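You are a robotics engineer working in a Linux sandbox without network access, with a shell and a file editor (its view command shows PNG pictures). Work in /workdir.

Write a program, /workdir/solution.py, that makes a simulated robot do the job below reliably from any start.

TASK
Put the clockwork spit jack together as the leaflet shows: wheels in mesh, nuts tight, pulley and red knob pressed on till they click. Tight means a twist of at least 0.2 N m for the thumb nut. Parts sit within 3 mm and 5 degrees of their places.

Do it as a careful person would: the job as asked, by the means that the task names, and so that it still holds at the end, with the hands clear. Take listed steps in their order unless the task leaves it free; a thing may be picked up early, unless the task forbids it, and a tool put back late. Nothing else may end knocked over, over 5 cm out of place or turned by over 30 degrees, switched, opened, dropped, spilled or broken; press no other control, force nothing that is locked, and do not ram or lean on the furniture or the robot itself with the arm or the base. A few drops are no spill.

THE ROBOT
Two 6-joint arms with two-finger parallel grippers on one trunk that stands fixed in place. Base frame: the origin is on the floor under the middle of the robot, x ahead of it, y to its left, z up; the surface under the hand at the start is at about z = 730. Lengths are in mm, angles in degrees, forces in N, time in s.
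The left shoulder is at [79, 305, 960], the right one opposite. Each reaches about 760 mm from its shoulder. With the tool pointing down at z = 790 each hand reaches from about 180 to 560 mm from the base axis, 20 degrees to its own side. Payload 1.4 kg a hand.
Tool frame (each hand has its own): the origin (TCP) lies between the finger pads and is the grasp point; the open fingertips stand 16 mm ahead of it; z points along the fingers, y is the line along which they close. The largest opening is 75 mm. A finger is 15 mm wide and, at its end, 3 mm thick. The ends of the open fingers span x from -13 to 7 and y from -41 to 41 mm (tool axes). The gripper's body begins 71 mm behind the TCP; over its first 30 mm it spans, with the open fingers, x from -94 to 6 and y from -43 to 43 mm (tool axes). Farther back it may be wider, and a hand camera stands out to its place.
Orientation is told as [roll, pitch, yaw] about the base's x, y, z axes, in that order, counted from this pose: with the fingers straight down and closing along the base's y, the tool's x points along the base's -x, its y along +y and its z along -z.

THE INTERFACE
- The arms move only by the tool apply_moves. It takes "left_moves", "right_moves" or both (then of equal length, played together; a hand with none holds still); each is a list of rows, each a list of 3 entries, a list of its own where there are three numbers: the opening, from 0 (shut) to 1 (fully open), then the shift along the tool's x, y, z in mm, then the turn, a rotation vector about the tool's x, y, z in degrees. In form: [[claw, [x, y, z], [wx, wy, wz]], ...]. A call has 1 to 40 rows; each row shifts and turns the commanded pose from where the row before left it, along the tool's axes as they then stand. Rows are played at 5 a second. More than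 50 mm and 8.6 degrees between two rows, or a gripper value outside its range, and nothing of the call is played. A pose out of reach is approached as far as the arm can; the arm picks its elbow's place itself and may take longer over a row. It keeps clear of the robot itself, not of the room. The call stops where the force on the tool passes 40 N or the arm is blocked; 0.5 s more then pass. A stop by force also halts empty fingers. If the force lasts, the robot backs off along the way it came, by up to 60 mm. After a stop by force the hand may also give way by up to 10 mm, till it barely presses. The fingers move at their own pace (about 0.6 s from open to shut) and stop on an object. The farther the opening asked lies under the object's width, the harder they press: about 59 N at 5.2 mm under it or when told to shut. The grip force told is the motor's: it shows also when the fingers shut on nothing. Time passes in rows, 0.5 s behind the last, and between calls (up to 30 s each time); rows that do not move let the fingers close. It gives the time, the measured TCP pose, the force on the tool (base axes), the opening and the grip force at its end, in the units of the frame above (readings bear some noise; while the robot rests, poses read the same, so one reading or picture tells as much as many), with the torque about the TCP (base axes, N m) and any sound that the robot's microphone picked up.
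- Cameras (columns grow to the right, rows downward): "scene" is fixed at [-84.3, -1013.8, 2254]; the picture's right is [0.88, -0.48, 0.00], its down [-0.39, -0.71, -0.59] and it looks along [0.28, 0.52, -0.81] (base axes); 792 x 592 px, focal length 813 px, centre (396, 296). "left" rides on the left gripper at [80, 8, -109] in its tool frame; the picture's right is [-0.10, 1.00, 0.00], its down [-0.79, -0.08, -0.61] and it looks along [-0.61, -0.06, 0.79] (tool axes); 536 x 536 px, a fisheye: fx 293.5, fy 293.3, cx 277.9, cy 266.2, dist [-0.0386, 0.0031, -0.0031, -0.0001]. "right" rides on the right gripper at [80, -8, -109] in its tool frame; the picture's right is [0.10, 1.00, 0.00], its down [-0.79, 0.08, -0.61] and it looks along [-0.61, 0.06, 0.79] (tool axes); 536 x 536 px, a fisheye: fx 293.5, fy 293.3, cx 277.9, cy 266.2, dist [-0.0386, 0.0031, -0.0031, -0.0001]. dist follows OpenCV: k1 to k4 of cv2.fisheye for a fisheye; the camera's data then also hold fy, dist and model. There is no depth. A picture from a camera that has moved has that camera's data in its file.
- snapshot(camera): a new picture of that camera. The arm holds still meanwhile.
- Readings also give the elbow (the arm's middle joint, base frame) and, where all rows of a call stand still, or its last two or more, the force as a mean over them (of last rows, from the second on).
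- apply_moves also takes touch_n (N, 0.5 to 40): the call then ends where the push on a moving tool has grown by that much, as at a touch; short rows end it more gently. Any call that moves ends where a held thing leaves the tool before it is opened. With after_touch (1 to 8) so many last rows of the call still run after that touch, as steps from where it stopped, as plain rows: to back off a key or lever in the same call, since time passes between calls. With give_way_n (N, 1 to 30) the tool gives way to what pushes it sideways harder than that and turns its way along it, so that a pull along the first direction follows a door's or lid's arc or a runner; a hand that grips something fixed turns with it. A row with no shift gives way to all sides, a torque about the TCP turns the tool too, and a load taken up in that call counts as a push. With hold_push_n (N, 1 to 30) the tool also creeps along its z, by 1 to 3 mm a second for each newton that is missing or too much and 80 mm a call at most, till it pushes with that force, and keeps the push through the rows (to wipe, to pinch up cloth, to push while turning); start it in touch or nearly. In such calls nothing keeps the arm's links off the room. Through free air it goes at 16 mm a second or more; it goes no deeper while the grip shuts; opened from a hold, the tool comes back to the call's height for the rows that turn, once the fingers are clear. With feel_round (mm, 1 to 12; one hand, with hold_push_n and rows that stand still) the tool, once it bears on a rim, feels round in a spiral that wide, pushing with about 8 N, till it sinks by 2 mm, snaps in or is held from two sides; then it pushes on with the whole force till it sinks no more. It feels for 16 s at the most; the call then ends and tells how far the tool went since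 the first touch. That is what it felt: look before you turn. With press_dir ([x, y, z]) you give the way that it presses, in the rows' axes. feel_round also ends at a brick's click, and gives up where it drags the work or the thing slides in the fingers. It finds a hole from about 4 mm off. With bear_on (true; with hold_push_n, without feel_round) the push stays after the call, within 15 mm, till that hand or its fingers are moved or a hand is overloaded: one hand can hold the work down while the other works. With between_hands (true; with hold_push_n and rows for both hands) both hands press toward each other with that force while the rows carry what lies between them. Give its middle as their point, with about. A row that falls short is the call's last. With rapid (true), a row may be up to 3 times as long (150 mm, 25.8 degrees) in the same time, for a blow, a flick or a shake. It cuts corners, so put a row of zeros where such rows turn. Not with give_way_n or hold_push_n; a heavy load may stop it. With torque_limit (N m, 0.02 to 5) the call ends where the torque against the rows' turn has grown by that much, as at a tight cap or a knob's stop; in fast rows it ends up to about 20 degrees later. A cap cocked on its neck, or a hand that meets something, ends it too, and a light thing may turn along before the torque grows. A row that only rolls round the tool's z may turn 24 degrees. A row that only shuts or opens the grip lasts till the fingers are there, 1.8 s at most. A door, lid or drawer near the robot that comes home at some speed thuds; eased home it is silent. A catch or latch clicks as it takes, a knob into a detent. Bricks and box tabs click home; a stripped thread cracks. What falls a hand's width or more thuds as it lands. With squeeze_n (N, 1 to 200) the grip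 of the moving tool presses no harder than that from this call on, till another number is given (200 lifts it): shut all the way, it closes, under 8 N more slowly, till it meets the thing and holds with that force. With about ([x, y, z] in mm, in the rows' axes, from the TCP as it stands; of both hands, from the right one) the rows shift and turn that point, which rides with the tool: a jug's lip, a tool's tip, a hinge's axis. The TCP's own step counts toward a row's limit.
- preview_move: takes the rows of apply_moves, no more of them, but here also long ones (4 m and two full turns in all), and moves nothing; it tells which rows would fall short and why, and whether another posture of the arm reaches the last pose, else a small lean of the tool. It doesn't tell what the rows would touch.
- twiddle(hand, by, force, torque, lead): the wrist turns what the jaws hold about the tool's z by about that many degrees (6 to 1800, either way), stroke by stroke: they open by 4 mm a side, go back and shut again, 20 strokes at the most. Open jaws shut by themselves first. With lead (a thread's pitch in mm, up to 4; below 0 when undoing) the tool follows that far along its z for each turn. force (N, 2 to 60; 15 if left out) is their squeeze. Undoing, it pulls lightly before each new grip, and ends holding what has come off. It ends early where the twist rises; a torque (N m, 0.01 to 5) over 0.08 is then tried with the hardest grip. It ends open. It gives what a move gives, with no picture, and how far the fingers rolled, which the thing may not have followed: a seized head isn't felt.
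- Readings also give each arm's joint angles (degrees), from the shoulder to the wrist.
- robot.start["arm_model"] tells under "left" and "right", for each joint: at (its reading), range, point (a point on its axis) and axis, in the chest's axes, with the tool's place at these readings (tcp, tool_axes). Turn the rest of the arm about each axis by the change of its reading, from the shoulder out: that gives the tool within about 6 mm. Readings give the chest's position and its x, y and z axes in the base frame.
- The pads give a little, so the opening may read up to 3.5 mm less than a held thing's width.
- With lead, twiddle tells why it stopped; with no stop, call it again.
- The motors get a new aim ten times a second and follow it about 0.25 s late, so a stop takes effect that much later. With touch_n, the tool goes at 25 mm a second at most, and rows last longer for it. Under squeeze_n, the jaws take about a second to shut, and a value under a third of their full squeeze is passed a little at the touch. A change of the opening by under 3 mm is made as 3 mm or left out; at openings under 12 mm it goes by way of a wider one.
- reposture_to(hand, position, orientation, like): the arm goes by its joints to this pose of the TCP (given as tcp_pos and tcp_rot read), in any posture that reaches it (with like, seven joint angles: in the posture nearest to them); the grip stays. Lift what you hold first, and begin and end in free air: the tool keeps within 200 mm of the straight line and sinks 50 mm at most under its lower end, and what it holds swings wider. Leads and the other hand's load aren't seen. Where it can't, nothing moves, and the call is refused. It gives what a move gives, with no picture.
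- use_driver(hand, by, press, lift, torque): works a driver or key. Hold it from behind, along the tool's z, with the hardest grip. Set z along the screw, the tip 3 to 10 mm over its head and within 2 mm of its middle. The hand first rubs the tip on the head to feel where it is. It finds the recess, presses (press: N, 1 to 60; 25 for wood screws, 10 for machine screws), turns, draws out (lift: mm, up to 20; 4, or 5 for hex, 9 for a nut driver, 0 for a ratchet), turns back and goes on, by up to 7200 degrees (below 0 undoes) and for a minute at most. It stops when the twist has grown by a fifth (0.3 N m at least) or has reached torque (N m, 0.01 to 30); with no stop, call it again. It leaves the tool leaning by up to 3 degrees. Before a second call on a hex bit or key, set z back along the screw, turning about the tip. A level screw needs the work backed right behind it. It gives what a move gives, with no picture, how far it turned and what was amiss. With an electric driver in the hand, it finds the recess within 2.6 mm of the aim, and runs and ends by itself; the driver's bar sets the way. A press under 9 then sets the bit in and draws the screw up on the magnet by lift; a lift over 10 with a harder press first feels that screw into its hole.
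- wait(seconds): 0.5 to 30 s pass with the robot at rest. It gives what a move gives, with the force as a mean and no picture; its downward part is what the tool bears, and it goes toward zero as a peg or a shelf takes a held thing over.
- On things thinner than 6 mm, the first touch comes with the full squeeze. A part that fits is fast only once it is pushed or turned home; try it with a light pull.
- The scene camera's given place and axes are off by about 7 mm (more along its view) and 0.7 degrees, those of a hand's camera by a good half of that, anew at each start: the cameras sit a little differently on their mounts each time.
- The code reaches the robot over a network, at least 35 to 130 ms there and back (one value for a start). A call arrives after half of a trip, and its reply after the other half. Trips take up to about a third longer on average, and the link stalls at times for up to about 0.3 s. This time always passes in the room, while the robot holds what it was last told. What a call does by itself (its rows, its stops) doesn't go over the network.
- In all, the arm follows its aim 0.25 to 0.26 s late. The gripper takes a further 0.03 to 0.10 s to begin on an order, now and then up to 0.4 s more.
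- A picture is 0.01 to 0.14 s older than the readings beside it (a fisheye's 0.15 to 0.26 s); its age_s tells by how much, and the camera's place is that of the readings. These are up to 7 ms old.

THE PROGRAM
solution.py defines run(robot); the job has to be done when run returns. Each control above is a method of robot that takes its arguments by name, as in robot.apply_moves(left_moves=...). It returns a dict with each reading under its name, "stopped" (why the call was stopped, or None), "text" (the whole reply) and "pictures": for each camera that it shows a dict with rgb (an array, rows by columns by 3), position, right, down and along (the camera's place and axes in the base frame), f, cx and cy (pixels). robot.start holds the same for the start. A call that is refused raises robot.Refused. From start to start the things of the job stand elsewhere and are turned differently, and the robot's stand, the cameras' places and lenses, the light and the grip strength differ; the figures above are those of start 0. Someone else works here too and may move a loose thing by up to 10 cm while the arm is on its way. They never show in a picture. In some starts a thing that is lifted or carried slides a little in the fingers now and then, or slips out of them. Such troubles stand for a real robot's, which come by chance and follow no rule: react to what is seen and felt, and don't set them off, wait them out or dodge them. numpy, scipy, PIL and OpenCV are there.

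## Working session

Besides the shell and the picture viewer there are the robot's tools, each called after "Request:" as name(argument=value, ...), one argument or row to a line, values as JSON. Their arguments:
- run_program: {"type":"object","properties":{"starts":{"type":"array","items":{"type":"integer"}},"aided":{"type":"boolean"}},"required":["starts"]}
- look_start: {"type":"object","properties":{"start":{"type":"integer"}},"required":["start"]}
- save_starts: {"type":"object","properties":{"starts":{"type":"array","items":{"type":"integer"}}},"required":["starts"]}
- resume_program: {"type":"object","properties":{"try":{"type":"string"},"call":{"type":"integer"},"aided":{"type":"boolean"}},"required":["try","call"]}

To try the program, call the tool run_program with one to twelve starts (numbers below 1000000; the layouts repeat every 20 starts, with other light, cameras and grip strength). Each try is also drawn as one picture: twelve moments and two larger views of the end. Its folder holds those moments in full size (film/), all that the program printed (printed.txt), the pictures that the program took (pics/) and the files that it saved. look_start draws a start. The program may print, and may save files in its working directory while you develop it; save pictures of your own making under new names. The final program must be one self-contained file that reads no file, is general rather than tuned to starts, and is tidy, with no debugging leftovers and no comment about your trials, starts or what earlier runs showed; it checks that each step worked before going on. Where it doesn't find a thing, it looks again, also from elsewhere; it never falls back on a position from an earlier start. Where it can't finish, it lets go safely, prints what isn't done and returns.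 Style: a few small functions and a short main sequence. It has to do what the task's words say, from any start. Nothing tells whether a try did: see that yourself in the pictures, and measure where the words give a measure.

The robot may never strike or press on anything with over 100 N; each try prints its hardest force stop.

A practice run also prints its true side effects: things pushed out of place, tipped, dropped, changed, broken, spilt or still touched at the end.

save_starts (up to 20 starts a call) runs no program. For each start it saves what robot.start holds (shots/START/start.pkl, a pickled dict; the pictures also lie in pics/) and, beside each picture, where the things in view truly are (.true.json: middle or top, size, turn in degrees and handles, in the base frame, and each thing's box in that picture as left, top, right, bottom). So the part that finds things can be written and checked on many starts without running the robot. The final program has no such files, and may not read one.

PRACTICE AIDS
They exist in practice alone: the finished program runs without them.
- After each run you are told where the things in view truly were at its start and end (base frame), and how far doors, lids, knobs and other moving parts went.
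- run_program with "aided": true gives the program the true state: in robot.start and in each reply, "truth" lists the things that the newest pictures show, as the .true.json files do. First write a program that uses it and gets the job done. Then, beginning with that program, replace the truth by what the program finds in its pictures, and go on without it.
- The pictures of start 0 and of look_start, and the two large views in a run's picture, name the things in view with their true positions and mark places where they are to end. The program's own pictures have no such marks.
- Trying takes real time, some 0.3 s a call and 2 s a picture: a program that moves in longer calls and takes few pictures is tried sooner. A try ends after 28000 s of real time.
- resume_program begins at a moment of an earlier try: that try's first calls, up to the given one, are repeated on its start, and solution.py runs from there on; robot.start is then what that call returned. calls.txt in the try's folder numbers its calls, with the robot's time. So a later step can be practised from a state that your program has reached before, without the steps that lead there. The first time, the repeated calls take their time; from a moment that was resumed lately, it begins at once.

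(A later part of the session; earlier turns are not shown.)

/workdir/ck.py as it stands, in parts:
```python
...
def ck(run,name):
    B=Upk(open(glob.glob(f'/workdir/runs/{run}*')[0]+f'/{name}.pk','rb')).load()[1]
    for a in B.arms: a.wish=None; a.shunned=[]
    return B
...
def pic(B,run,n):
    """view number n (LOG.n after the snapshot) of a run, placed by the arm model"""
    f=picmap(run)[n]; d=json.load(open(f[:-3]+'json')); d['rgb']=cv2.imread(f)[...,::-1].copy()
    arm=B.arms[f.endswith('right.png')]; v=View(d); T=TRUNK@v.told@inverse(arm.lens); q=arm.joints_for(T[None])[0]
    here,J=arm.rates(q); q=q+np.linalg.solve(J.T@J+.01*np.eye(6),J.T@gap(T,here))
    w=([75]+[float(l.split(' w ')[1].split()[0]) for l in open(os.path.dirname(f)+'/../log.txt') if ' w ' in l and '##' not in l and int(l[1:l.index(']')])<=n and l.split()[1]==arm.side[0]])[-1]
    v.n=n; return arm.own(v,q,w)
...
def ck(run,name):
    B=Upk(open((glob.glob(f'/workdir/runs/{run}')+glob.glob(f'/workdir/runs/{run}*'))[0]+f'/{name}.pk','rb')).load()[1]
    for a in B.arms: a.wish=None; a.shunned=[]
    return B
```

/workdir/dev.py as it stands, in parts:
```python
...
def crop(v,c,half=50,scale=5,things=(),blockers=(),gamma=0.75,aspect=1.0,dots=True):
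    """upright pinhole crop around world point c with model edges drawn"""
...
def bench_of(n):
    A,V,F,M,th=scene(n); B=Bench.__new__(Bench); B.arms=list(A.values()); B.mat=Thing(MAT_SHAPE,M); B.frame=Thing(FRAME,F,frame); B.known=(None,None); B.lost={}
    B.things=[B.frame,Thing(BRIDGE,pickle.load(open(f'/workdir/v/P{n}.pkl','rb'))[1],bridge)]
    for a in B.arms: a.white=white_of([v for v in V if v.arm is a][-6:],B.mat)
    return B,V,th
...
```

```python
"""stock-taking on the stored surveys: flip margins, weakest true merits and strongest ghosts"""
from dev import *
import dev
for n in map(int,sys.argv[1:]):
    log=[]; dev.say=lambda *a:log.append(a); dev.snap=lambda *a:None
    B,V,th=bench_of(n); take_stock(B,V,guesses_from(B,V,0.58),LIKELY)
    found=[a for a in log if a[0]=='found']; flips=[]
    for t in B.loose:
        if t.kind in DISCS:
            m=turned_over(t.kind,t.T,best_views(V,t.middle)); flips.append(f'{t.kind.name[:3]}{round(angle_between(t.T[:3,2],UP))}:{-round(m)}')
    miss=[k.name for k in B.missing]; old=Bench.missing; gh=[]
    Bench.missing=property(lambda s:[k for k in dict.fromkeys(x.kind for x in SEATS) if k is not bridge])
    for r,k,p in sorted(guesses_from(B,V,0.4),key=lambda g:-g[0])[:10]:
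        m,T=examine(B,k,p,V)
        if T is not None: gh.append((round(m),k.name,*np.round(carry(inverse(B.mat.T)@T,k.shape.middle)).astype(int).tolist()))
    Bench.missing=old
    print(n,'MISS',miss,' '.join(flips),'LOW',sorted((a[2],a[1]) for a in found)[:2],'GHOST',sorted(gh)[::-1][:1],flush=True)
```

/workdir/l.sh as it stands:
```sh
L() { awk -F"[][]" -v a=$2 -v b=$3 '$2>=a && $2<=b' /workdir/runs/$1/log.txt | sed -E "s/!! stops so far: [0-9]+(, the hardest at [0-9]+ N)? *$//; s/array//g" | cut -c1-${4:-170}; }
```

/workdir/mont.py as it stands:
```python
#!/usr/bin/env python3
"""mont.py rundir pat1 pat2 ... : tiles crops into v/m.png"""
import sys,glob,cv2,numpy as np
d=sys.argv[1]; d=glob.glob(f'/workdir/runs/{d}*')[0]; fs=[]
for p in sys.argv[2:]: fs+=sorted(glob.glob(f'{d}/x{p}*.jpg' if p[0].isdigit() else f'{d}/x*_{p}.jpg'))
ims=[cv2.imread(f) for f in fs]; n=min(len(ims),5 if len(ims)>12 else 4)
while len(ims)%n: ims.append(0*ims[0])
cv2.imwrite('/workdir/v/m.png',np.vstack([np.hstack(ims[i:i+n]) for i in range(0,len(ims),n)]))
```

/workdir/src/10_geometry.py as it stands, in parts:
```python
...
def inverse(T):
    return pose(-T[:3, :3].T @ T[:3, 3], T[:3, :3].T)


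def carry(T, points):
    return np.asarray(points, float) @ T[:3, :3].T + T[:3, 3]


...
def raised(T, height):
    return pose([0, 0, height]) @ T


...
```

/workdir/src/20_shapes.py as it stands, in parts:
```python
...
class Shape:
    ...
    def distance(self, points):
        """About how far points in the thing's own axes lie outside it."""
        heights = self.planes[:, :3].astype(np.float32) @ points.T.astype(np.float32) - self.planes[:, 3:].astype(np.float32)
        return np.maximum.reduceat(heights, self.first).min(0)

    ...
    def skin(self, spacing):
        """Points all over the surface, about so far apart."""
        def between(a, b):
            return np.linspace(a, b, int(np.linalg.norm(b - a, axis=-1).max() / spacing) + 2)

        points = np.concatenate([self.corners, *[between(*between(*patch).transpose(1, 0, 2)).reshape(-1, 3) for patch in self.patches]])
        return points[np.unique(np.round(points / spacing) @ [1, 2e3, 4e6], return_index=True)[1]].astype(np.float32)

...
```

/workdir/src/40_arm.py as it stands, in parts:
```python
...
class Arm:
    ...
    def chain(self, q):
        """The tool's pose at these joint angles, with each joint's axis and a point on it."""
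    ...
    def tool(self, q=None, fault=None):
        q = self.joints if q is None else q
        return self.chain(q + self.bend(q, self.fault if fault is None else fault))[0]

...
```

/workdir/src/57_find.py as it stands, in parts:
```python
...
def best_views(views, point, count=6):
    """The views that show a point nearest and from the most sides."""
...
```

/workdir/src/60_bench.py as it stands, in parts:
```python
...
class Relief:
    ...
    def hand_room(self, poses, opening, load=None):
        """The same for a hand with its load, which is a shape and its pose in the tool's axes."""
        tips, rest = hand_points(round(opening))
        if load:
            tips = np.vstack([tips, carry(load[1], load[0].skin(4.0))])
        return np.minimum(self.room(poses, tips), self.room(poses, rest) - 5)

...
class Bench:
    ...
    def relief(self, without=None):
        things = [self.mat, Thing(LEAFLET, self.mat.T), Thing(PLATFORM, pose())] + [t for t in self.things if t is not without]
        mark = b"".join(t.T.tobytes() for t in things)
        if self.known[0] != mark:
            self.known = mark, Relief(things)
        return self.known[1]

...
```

Request:
resume_program(
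  try="032_start0",
  call=620,
  aided=true,
)

```text
start 0: the program ran to its end; ended at 1500 s after 2 calls; force stops 0; side effects: spit jack bridge is still touched; spit jack nut0 is still touched; picture: runs/033_start0/film.png
truly, at the start (base frame, mm): jack frame middle [506.0, -123.0, 790.0], turned -90.0 degrees; spring barrel middle [534.0, 59.0, 769.0], turned 95.0 degrees; large wheel middle [504.0, 150.0, 777.0], turned 170.0 degrees; small wheel middle [356.0, 267.0, 757.0], turned 138.0 degrees; fan fly middle [454.0, 313.0, 769.0], turned -59.0 degrees; steel pillar middle [509.0, 269.0, 770.0], turned 65.0 degrees; steel pillar middle [563.0, 271.0, 770.0], turned -155.0 degrees; steel pillar middle [336.0, 195.0, 737.0], turned -91.0 degrees; brass bridge middle [534.0, -449.0, 776.0], turned -90.0 degrees; ratchet middle [365.0, 27.0, 745.0], turned -48.0 degrees; steel pawl middle [442.0, 158.0, 746.0], turned -13.0 degrees; winding key middle [413.0, -364.0, 763.0], turned -173.0 degrees; bronze bell middle [466.0, -293.0, 757.0], turned -90.0 degrees; thumb nut middle [378.0, -236.0, 749.0], turned -47.0 degrees; thumb nut middle [384.0, -552.0, 749.0], turned -147.0 degrees; thumb nut middle [394.0, -105.0, 749.0], turned 161.0 degrees
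truly, at the end (base frame, mm): jack frame middle [291.0, 33.0, 778.0], turned -90.0 degrees; spring barrel middle [292.0, 86.0, 771.0], turned 25.0 degrees; large wheel middle [300.0, 46.0, 779.0], turned 110.0 degrees; small wheel middle [285.0, 15.0, 770.0], turned 31.0 degrees; fan fly middle [296.0, -14.0, 771.0], turned -75.0 degrees; steel pillar middle [251.0, 121.0, 771.0], turned -14.0 degrees; steel pillar middle [291.0, -57.0, 771.0], turned 143.0 degrees; steel pillar middle [331.0, 121.0, 771.0], turned -172.0 degrees; brass bridge middle [292.0, 32.0, 821.0], turned -90.0 degrees; ratchet middle [434.0, -493.0, 746.0], turned -150.0 degrees; steel pawl middle [442.0, 158.0, 746.0], turned -13.0 degrees; winding key middle [413.0, -364.0, 763.0], turned -173.0 degrees; bronze bell middle [466.0, -293.0, 757.0], turned -90.0 degrees; thumb nut middle [252.0, 121.0, 815.0], turned 56.0 degrees; thumb nut middle [384.0, -552.0, 749.0], turned -147.0 degrees; thumb nut middle [332.0, 121.0, 811.0], turned 87.0 degrees
{'right_tcp_pos': [241.4, 110.2, 827.7], 'right_tcp_rot': [0.6, 3.1, 92.4], 'right_wrist_force': [2.8, 4.0, 1.2], 'right_torque': [-0.1, -0.03, -0.13], 'right_gripper_width': 33.5, 'right_gripper_force': 0.1, 'right_joint angles': [68.7, 60.6, 0.0, 48.7, 73.7, 90.7, -23.7], 'right_elbow': [151.1, -66.8, 1090.0], "right joints allow a turn about the tool's z of": [140.0, -90.0]}
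[('jack frame', None, None), ('thumb nut', None, None), ('thumb nut', None, None), ('thumb nut', None, None)]
[('jack frame', None, None), ('thumb nut', None, None), ('thumb nut', None, None), ('thumb nut', None, None)]
```

```bash
cd /workdir && ls runs/033_start0/pics runs/033_start0/film; python3 - <<'E'
import cv2,glob,numpy as np
f=sorted(glob.glob('/workdir/runs/033_start0/pics/*.png'))
a=cv2.imread([x for x in f if 'right' in x][-1]); b=cv2.imread([x for x in f if 'scene' in x][-1])
b=cv2.resize(b[120:388,300:600],(600,536),interpolation=cv2.INTER_CUBIC)
cv2.imwrite('/workdir/v/m.png',np.hstack([a,b]))
E
```

```text
runs/033_start0/film:
00_0s.png
01_42s.png
02_85s.png
03_159s.png
04_234s.png
05_375s.png
06_532s.png
07_736s.png
08_969s.png
09_1192s.png
10_1395s.png
11_1500s.png

runs/033_start0/pics:
679_right.json
679_right.png
680_scene.json
680_scene.png
```

View /workdir/v/m.png

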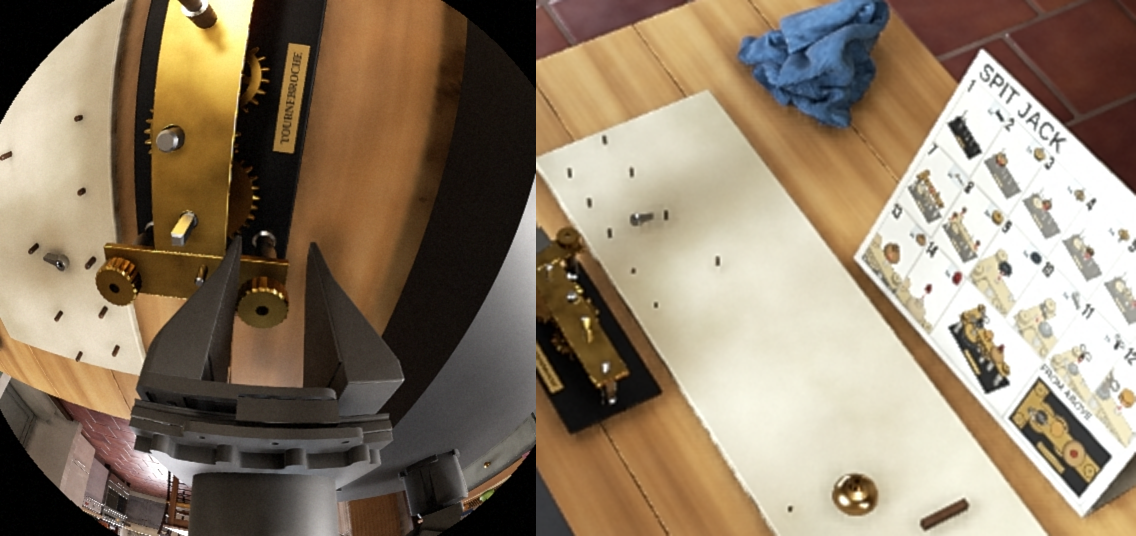

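```bash
cd /workdir && . ./l.sh; L 032_start0 141 151 150; grep -h "## down" runs/03[12]*/log.txt | awk 'NR<=45' | cut -c1-80 | paste - - ; L 032_start2 100 107 200; L 032_start5 940 952 230;  cat v/g1.txt v/g2.txt
```

```text
[141] ## in hand (367, ([ 0.3, -0.4, -0.1,  0.2,  0.2, -0.2])) (288, ([-0. , -0.5, -0.3,  0.4, -0.6, -0.3])) 
[141] ## next False 0.2 0
[141] ## next False 0.2 0
[142] r 40  [296.5, 51.4, 834.6] F [0.1, 0.0, -12.0] M [0.08, -0.11, 0.02] w 5.7 59.1 
[143] r 4  [295.6, 50.8, 801.9] F [-0.9, -1.7, -10.9] M [0.09, -0.18, -0.04] w 5.7 58.7 
[144] ## in hand (538, ([-0. , -0. , -0.1,  0.1, -0.1, -0.1])) (473, ([-0.7,  0. , -1. ,  0.1, -3.3, -0.2])) 
[145] r 3  [296.8, 50.0, 790.7] F [-0.9, -1.0, -11.5] M [0.07, -0.12, 0.02] w 5.7 59.0 
[146] r 7  [299.3, 52.0, 787.2] F [-1.4, 0.0, -6.6] M [-0.03, 0.09, 0.03] w 5.7 59.0 
[147] r 4  [299.1, 53.0, 787.6] F [-2.6, -2.0, -10.4] M [0.1, -0.17, 0.01] w 5.7 59.4 
[147] ## down [ 2.8  5.   6.7  0.3 -0.2 -0.1] [ -2.6  -2.  -10.4]
[148] r 1  [296.8, 53.7, 786.4] F [1.0, 0.1, -1.2] M [0.02, -0.09, 0.01] w 5.7 59.1 
[149] r 1  [297.2, 53.4, 786.5] F [0.8, 0.0, -0.2] M [0.06, 0.02, -0.01] w 21.6 0.0 
[150] r 11  [300.0, 51.7, 851.9] F [-0.9, 0.3, -1.1] M [0.0, 0.0, -0.02] w 21.6 0.1 
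[151] ## jack 0.62 [-1.6 -0.   4.5  0.5  0.3  0.2]
[151] ## ===== s0 clock 469.3 cpu 108 MB 397 22:38
[151] ## plan spring barrel 0 cost 1.6 0.7 1
[105] ## down [ 9.  -5.5  6.1 -0.9 -0.4 -0.2] [ -3.3   3.7 -10.6]	[331] ## down [ 1.4 -3.   3.  -1.3 -0.3  0.7] [-0.8 -0.6  3.4]
[105] ## down [-3.1 -8.   2.1 -0.1 -0.1 -0.1] [  2.    2.1 -10.4]	[110] ## down [-0.3  1.5  2.4 -0.3 -0.2  0.1] [-2.2  2.9 -8.8]
[370] ## down [ 3.5 -0.  -1.5  0.1 -0.1  0.2] [-0.1  0.2  2.8]	[1014] ## down [ 2.3  0.  -3.3 -0.1  0.   0.1] [-2.8  0.   4.9]
[1148] ## down [-2.6  0.   0.   0.   0.9 -0.1] [-1.4  0.9  8.3]	[104] ## down [ 3.9 -2.8  1.7 -0.2 -0.1  0.1] [-2.9  3.5 -7.8]
[365] ## down [-0.4  0.6  1.2  0.3  0.1 -0. ] [-1.8 -0.5  4.9]	[103] ## down [ 0.6  1.2  1.6 -0.   0.1  0.1] [ 0.1  1.8 -5.4]
[351] ## down [ 3.4 -4.4 -0.2 -1.  -0.6 -0. ] [-0.6  1.6  1.7]	[117] ## down [ 1.6 -0.6 -2.6  0.2 -0.2  0. ] [-0.9 -1.   3.5]
[147] ## down [ 2.8  5.   6.7  0.3 -0.2 -0.1] [ -2.6  -2.  -10.4]	[290] ## down [ 0.8  0.1 -2.   0.   0.1  0.1] [-3.4  0.4  1.6]
[317] ## down [ 1.5  0.1 -5.8  0.2 -0.  -0.2] [-1.8  0.8  0.1]	[811] ## down [-27.6  12.   -9.2   0.6   2.    0.1] [ 0.6  0.1 -0.7]
[112] ## down [ 7.3  7.7  5.8  1.2 -0.6 -0.2] [-2.  -3.5 -8.5]	[220] ## down [ 1.2 -0.8  0.6 -0.3 -0.4 -0. ] [-3.6 -0.5  2.2]
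[334] ## down [ 1.8 -1.3 -1.4 -0.6 -0.4  0.1] [-4.5 -1.   2.4]	[108] ## down [ 3.6 -5.4  3.4 -0.4 -0.2  0.1] [ -1.2   1.  -11.6]
[253] ## down [-0.8  0.4 -1.8  0.   0.1 -0. ] [2.5 0.1 4.7]	[279] ## down [ 1.3  0.   1.1  0.  -0.2 -0. ] [-2.5  1.1 -0.7]
[109] ## down [ 3.1  3.   4.4  0.6 -0.7 -0. ] [-1.7 -3.3 -9. ]	[221] ## down [ 2.4 -1.6  2.9 -1.2 -1.1 -0.3] [-0.8  1.9  3.2]
[284] ## down [-2.1  0.2  0.4 -0.1  0.1  0.1] [-1.7 -0.2  5.7]	[309] ## down [ 5.2  0.2  0.6 -0.4 -0.6  0.3] [-1.8  2.5  0.6]
[338] ## down [ 5.5 -0.6  0.5 -0.3 -1.2  0.1] [-0.9 -1.   1.1]	[109] ## down [-0.6 -0.2  3.7  0.5 -0.2  0.4] [-0.5 -2.4 -7.5]
[173] ## down [ 1.3 -5.4  2.9 -0.9 -0.6 -0.1] [-3.1  3.6 -0.2]	[408] ## down [ 2.4  1.3 -0.6  0.  -0.2 -0.1] [-1.2  0.9  1.2]
[435] ## down [ 2.5  0.3  1.7  0.1 -0.6  0.1] [-2.3  0.4  1.8]	[1040] ## down [ 2.6  1.   0.1  0.3 -0.9  0. ] [-0.8 -1.3  1.6]
[1126] ## down [ 5.   0.8 -0.2 -0.3  0.1  0. ] [2.7 1.1 5. ]	[1213] ## down [ 7.1 -0.3 -0.6 -0.3 -0.3 -0. ] [ 1.8 -0.7  3.7]
[1298] ## down [ 1.6  2.2 -1.1  0.   1.3  0.2] [ 1.4 -1.   5.6]	[1380] ## down [ 1.8  4.1 -0.7  0.2  0.5  0. ] [-0.1  0.8  2.9]
[1463] ## down [ 5.   2.6  0.1 -0.1 -0.4  0.1] [1.1 0.6 4.7]	[1547] ## down [ 5.2  1.8 -0.7 -0.2 -0.4  0.1] [1.8 0.5 4.9]
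[1637] ## down [ 5.6  4.4 -0.2  0.3  0.2 -0. ] [2.2 0.  6.1]	[1725] ## down [ 2.8  4.7 -0.8  0.   0.4  0.1] [-0.8  0.1  4.3]
[1810] ## down [ 5.2  2.8 -0.2 -0.  -0.9  0.3] [-1.3  2.7  7.5]	[1896] ## down [ 7.2  4.   0.1 -0.2 -1.   0.3] [-0.4  1.9  4.2]
[1929] ## down [ 4.8 -0.1  0.3  0.1 -1.2  0.4] [-1.7  1.   2.6]	[1976] ## down [ 5.1  1.   1.5 -0.  -0.1  0.1] [0.9 0.6 2.7]
[110] ## down [ 0.9  1.8  4.6  0.3 -0.2  0.2] [-3.6 -3.6 -7.4]	
[100] r 3  [559.5, 32.2, 795.7] F [-1.1, 0.5, 0.0] M [0.01, -0.02, 0.01] w 20.5 0.0 
[101] r 2  [561.0, 35.4, 798.7] F [4.8, 2.1, -1.0] M [0.0, -0.02, -0.01] w 20.5 0.1 
[102] r 2  [557.5, 37.7, 801.6] F [3.8, 1.7, -1.7] M [-0.01, -0.02, 0.03] w 20.5 0.1 
[103] r 2  [559.9, 34.1, 798.7] F [2.4, 1.3, -0.2] M [-0.03, 0.06, 0.04] w 20.5 0.0 
[103] ## at [1.  0.7 2.1] [-0.1 -0.1  0.1  0.1 -0.   0.1]
[104] r 1 {'squeeze_n': 60} [560.1, 33.9, 798.2] F [3.9, 1.9, 0.5] M [0.03, 0.21, 0.03] w 5.6 54.9 
[105] r 6  [553.2, 27.3, 798.1] F [-4.2, -1.7, 1.6] M [-0.21, -0.58, 0.0] w 5.9 55.1 !! stops so far: 1 | stopped in row 6 (right hand): the arm was blocked; the commanded pose is now the measured one
[106] ## in hand (437, ([-2.2, -0.1,  2.1,  0.6, -2.6,  0.3])) (197, ([-4.1, -0.7,  7.9,  0.6, -4.6, -0.9])) 
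[106] ## next False 0.4 0
[106] ## next False 0.4 0
[107] r 40  [362.5, 36.9, 885.5] F [3.8, 2.1, -13.6] M [0.05, -0.06, 0.01] w 5.6 54.7 
[940] l 40  [536.3, 170.5, 844.7] F [-5.7, 0.8, -0.3] M [0.0, 0.01, -0.01] w 25.8 0.0 
[941] l 16  [611.8, 234.9, 785.3] F [-4.0, 0.7, 0.6] M [-0.01, 0.0, 0.0] w 25.8 0.1 
[942] ## approach pawl left 50 [ 1.2 -1.9 -0.   0.   0.   0.1] 12 [-1.8 -0.6 19.3] [ 0.5  0.2 -0.9]
[943] l 2  [604.9, 229.4, 767.7] F [0.0, 0.0, -0.4] M [0.05, -0.02, -0.03] w 25.8 0.0 
[944] l 2  [607.9, 229.7, 765.8] F [-0.6, 0.4, 1.1] M [0.0, -0.03, -0.02] w 25.8 0.0 
[945] l 2  [607.9, 229.0, 765.5] F [-3.0, 1.1, 1.4] M [0.02, -0.03, 0.04] w 25.8 0.1 
[946] l 2  [607.6, 228.9, 765.5] F [-1.8, 0.8, 3.2] M [0.01, -0.02, 0.03] w 25.8 0.1 
[947] l 2  [608.2, 228.3, 765.6] F [-2.1, 0.7, 2.6] M [0.04, -0.08, 0.01] w 25.8 0.1 
[948] l 3  [611.3, 228.7, 759.5] F [4.4, -0.6, -0.6] M [0.0, 0.01, -0.04] w 25.8 0.1 !! stops so far: 1, the hardest at 40 N | stopped in row 3 (left hand): the force on the tool passed its limit at 40 N (the readings are from aft
[949] l 2  [603.0, 225.6, 747.5] F [1.1, 1.2, 1.3] M [0.07, 0.03, 0.01] w 25.8 0.1 
[950] l 2  [614.4, 227.6, 758.8] F [-5.7, -0.3, 0.2] M [0.05, 0.03, -0.04] w 25.8 0.1 
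[951] l 2  [620.7, 228.3, 764.5] F [-2.5, -1.2, 1.5] M [0.01, -0.07, 0.01] w 25.8 0.0 
[951] ## at [-4.   1.8 -4. ] [ 0.3  1.4 -0.6  0.8 -0.1 -0.4]
[952] l 1 {'squeeze_n': 60} [617.0, 228.6, 761.6] F [-3.5, 0.0, -0.1] M [0.0, -0.03, -0.02] w 11.0 56.5 
0 MISS [] pul0:78 thu0:70 thu0:62 thu0:52 rat48:63 red0:48 LOW [(46, 'pillar'), (47, 'ratchet')] GHOST [(40, 'fly', -224, -554, 12)]
10 MISS [] pul0:77 thu0:53 thu0:64 rat40:73 thu33:36 red0:52 LOW [(22, 'red knob'), (42, 'thumb nut')] GHOST [(19, 'pillar', -228, -440, -2)]
11 MISS [] thu0:69 rat0:102 pul0:76 thu0:60 thu0:63 red0:41 LOW [(46, 'pawl'), (62, 'red knob')] GHOST [(22, 'fly', -224, 494, 7)]
12 MISS [] pul0:78 thu0:66 thu0:57 thu30:56 rat0:79 red0:42 LOW [(51, 'pawl'), (55, 'ratchet')] GHOST [(23, 'bell', -234, -436, 5)]
13 MISS [] pul0:78 thu0:63 thu29:53 thu30:58 rat0:36 red0:46 LOW [(45, 'ratchet'), (46, 'red knob')] GHOST [(29, 'fly', -212, -550, 12)]
```

```bash
cd /workdir && cat > _s.py <<'E'
from ck import *
B=ck('032_start5','s12'); v=pic(B,'032_start5',942)
t=[t for t in B.loose if t.kind is pawl][0]
print(t.middle, carry(inverse(B.mat.T),t.middle), B.mat.T[:3,3], v.q)
ims=[v.rgb, crop(v,t.middle,67,4,[t.body,B.mat.body],gamma=.7)]
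from dev import *
B0,V,th=bench_of(0); p=carry(B0.mat.T,[-224,-554,12]); ims+=[crop(w,p,67,2,gamma=.7) for w in best_views(V,p)[:2]]
im=np.hstack([ims[0],ims[1],np.vstack([ims[2],ims[-1]])]); cv2.imwrite('v/m.png',im[...,::-1])
E
python3 _s.py; cat v/g1.txt v/g2.txt | tail -n +2 | grep -v "^1[0123] "; tail -n 2 v/g1.err
```

```text
[623.86 199.95 746.53] [ 70.23 244.14   4.52] [544.69 -41.44 742.  ] [  1.92  73.63  32.78  61.84  61.3  -61.73]
```

View /workdir/v/m.png

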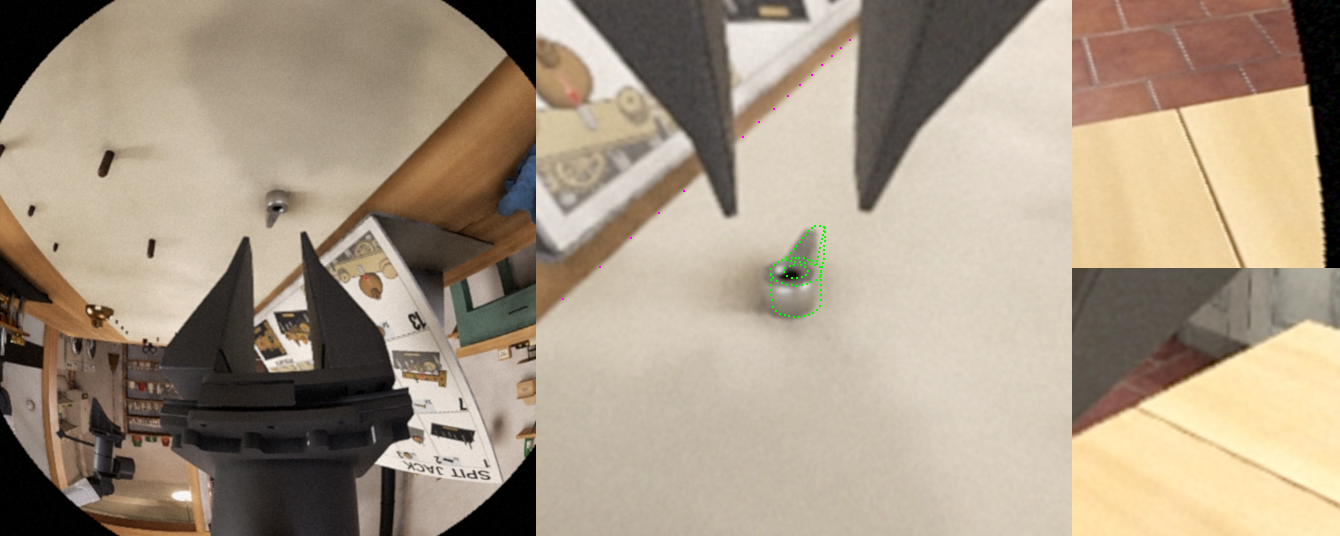

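```bash
cd /workdir && cat > _s.py <<'E'
from ck import *
B=ck('032_start5','s12'); v=pic(B,'032_start5',942); a=B.arms[0]
t=[t for t in B.loose if t.kind is pawl][0]
T=a.tool(v.q); print(T, v.eye)
for dz in (20,32):
    P=raised(T,-dz); pts=carry(P,WRIST.corners); low=np.argsort(pts[:,2])[:4]
    print(dz,P[:3,3],B.relief().hand_room(P[None],26)); print(np.c_[WRIST.corners[low],carry(inverse(B.mat.T),pts[low])])
    pegs=carry(inverse(P)@B.mat.T,np.array(PEGS,float)); d=WRIST.distance(pegs); print(pegs[np.argsort(d)[:3]],np.sort(d)[:3])
    for th in B.things:
        s=carry(inverse(P)@th.T,th.shape.skin(3.0)); d=WRIST.distance(s)
        if d.min()<60: print(th.kind.name,d.min(),s[d.argmin()])
T,ax,pv=a.chain(v.q); print(pv)
E
python3 _s.py; ls v/*.txt; ps aux | grep ghost | head -3; cat v/g1.txt v/g2.txt | wc -l
```

```text
[[ -0.32   0.93   0.19 620.08]
 [  0.81   0.38  -0.46 216.06]
 [ -0.5    0.01  -0.87 785.97]
 [  0.     0.     0.     1.  ]] [581.06 337.67 840.63]
20 [620.08 216.06 765.97] [5.]
[[106.   -28.   -95.   -16.87 375.53  53.52]
 [106.    28.   -95.    34.21 398.47  53.84]
 [  9.   -62.   -61.    -6.57 269.36  72.05]
 [  9.    62.   -61.   106.54 320.18  72.77]]
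[[114.06 -48.19 -53.05]
 [ 46.91 -77.44 -14.76]
 [166.51 -26.66 -82.96]] [41.95 46.24 60.51]
32 [620.08 216.06 753.97] [-5.19]
[[106.   -28.   -95.   -16.87 375.53  41.52]
 [106.    28.   -95.    34.21 398.47  41.84]
 [  9.   -62.   -61.    -6.57 269.36  60.05]
 [  9.    62.   -61.   106.54 320.18  60.77]]
[[108.1  -48.13 -63.46]
 [ 40.94 -77.37 -25.17]
 [160.54 -26.59 -93.37]] [31.54 35.83 54.54]
[[  60.57  299.9   919.6 ]
 [  80.12  299.24  960.72]
 [ 332.42  290.73 1038.12]
 [ 584.37  282.33 1029.33]
 [ 638.86  280.51  965.54]
 [ 606.39  264.64  926.83]]
v/d0.txt
v/d1.txt
v/g1.txt
v/g2.txt
v/ghost.txt
v/o0.txt
v/o1.txt
agent     8452  0.0  0.0   4320  2652 ?        S    00:06   0:00 grep ghost
5
```

```bash
cd /workdir && cat dry.py | cut -c1-220; cat v/g1.txt v/g2.txt | tail -n +6; python3 mont.py 032_start4 0269 0271 0279 0282; 
```

```text
"""planner dry run on stored stock"""
from dev import *
import dev,time,sys
def dry(n):
    A,V,F,M,th=cached(n); B=Bench.__new__(Bench); B.arms=list(A.values()); B.mat=Thing(MAT_SHAPE,M); B.frame=Thing(FRAME,F,frame); B.known=(None,None); B.lost={}
    B.things=[B.frame]+[Thing(K[k].shape,T,K[k]) for k,T in pickle.load(open(f'v/S{n}.pkl','rb')) if k!='frame']
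    for t in B.things: t.T=raised(t.T,max(0,TABLE_TOP-carry(t.T,t.shape.corners)[:,2].min()))
    out=[]; t0=time.time()
    def fetch(choose,goal):
        txt=''
        for it in range(5):
            thing=choose(); tilt=round(angle_between(thing.T[:3,2],UP))
            arm,grasp,stops=plan(B,thing,goal)
            c=hardship(arm,B.relief(),[grasp],thing.T[None],25)[0,0]
            B.things.remove(thing); arm.thing,arm.held,arm.width=thing,inverse(grasp.T),grasp.width-1
            stop,end=next_stop(B,arm,stops); c2=hardship(arm,B.relief(),[grasp],end[None],stop.rise,stop.final)[0,0]
            txt+=f"T{tilt}{arm.side[0]}:{c:.0f}/{c2:.0f}{'^'*int(not stop.final and end[2,3]>790)} "
            arm.thing=None; thing.T=end if stop.final or not upright(end,thing.kind.lean+1) else level(end,carry(end,thing.shape.corners)[:,2].min()); B.things.append(thing)
            if stop is goal:
                if it or c+c2>5: out.append(thing.kind.name+' '+txt)
                return thing
        raise Stuck('no end '+txt)
    site=choose_site(B); out.append(f'site {site[:2,3]}')
    try:
        while thing:=in_the_way(B,site):
            stops=list(rests(thing,free_spots(B,thing),False))
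            aside=Stop(np.concatenate([s.poses for s in stops]),np.concatenate([s.extra for s in stops]),25,False)
            out.append('aside '+thing.kind.name); fetch(lambda:thing,aside)
        yaws = np.arange(0, 360, 15); poses = np.array([site @ pose(R=turn(UP, yaw)) for yaw in yaws])
        free = (B.relief(B.frame).room(poses, FRAME.skin(6.0)) > 4) | (yaws % 180 == 0)
        goal = Stop(poses[free], np.where(yaws % 180, 3 * REGRASP + np.abs(wrap(yaws, 180)) / 10, yaws / 90)[free], 45, False)
        for _ in range(3):
            if min(frame.apart(B.frame.T, T) @ np.array([1, 4]) for T in poses[::12]) > 40: fetch(lambda:B.frame,goal); out.append(f'yaw {heading(B.frame.T[:3,0]):.0f}')
    except Stuck as e: out.append('STUCK '+str(e)); B.frame.T=site
    for seat in SEATS:
        try:
            thing=fetch(lambda:part_for(B,seat),seat_stop(B,seat)); thing.seat=seat
            if seat.kind is nut:
                L=max(len(sweep(B,a,thing)) for a in B.arms)
                if L<20: out.append(f'sweep {L}')
        except Stuck as e:
            out.append('STUCK '+str(e))
            for a in B.arms: a.thing=None
    print(n,f'{time.time()-t0:.0f}s',' | '.join(out),flush=True)
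for n in map(int,sys.argv[1:]): dry(n)
```

View /workdir/v/m.png

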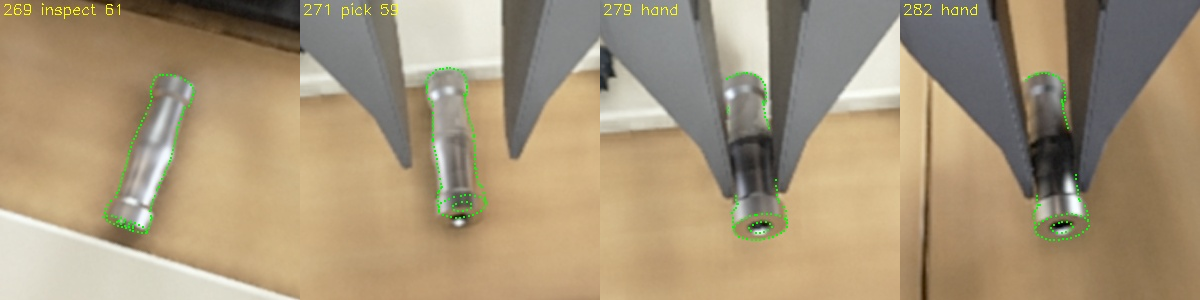

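```bash
cd /workdir; ps aux | grep -c "ghost.py"; ps aux | grep ghost.py | head; tail -5 v/g1.txt v/g2.txt; wc -l src/*
```

```text
3
agent     8602  0.0  0.0   4324  2648 ?        S    00:08   0:00 grep ghost.py
    12 src/05_head.py
    99 src/10_geometry.py
   122 src/20_shapes.py
    68 src/25_models.py
    77 src/27_kinds.py
   108 src/30_views.py
   202 src/40_arm.py
    27 src/50_fit.py
    98 src/55_calib.py
   159 src/57_find.py
   185 src/60_bench.py
   220 src/62_look.py
   106 src/65_plan.py
   135 src/70_handle.py
   207 src/75_seat.py
    80 src/80_main.py
    14 src/90_run.py
  1919 totaltail: option used in invalid context -- 5
```

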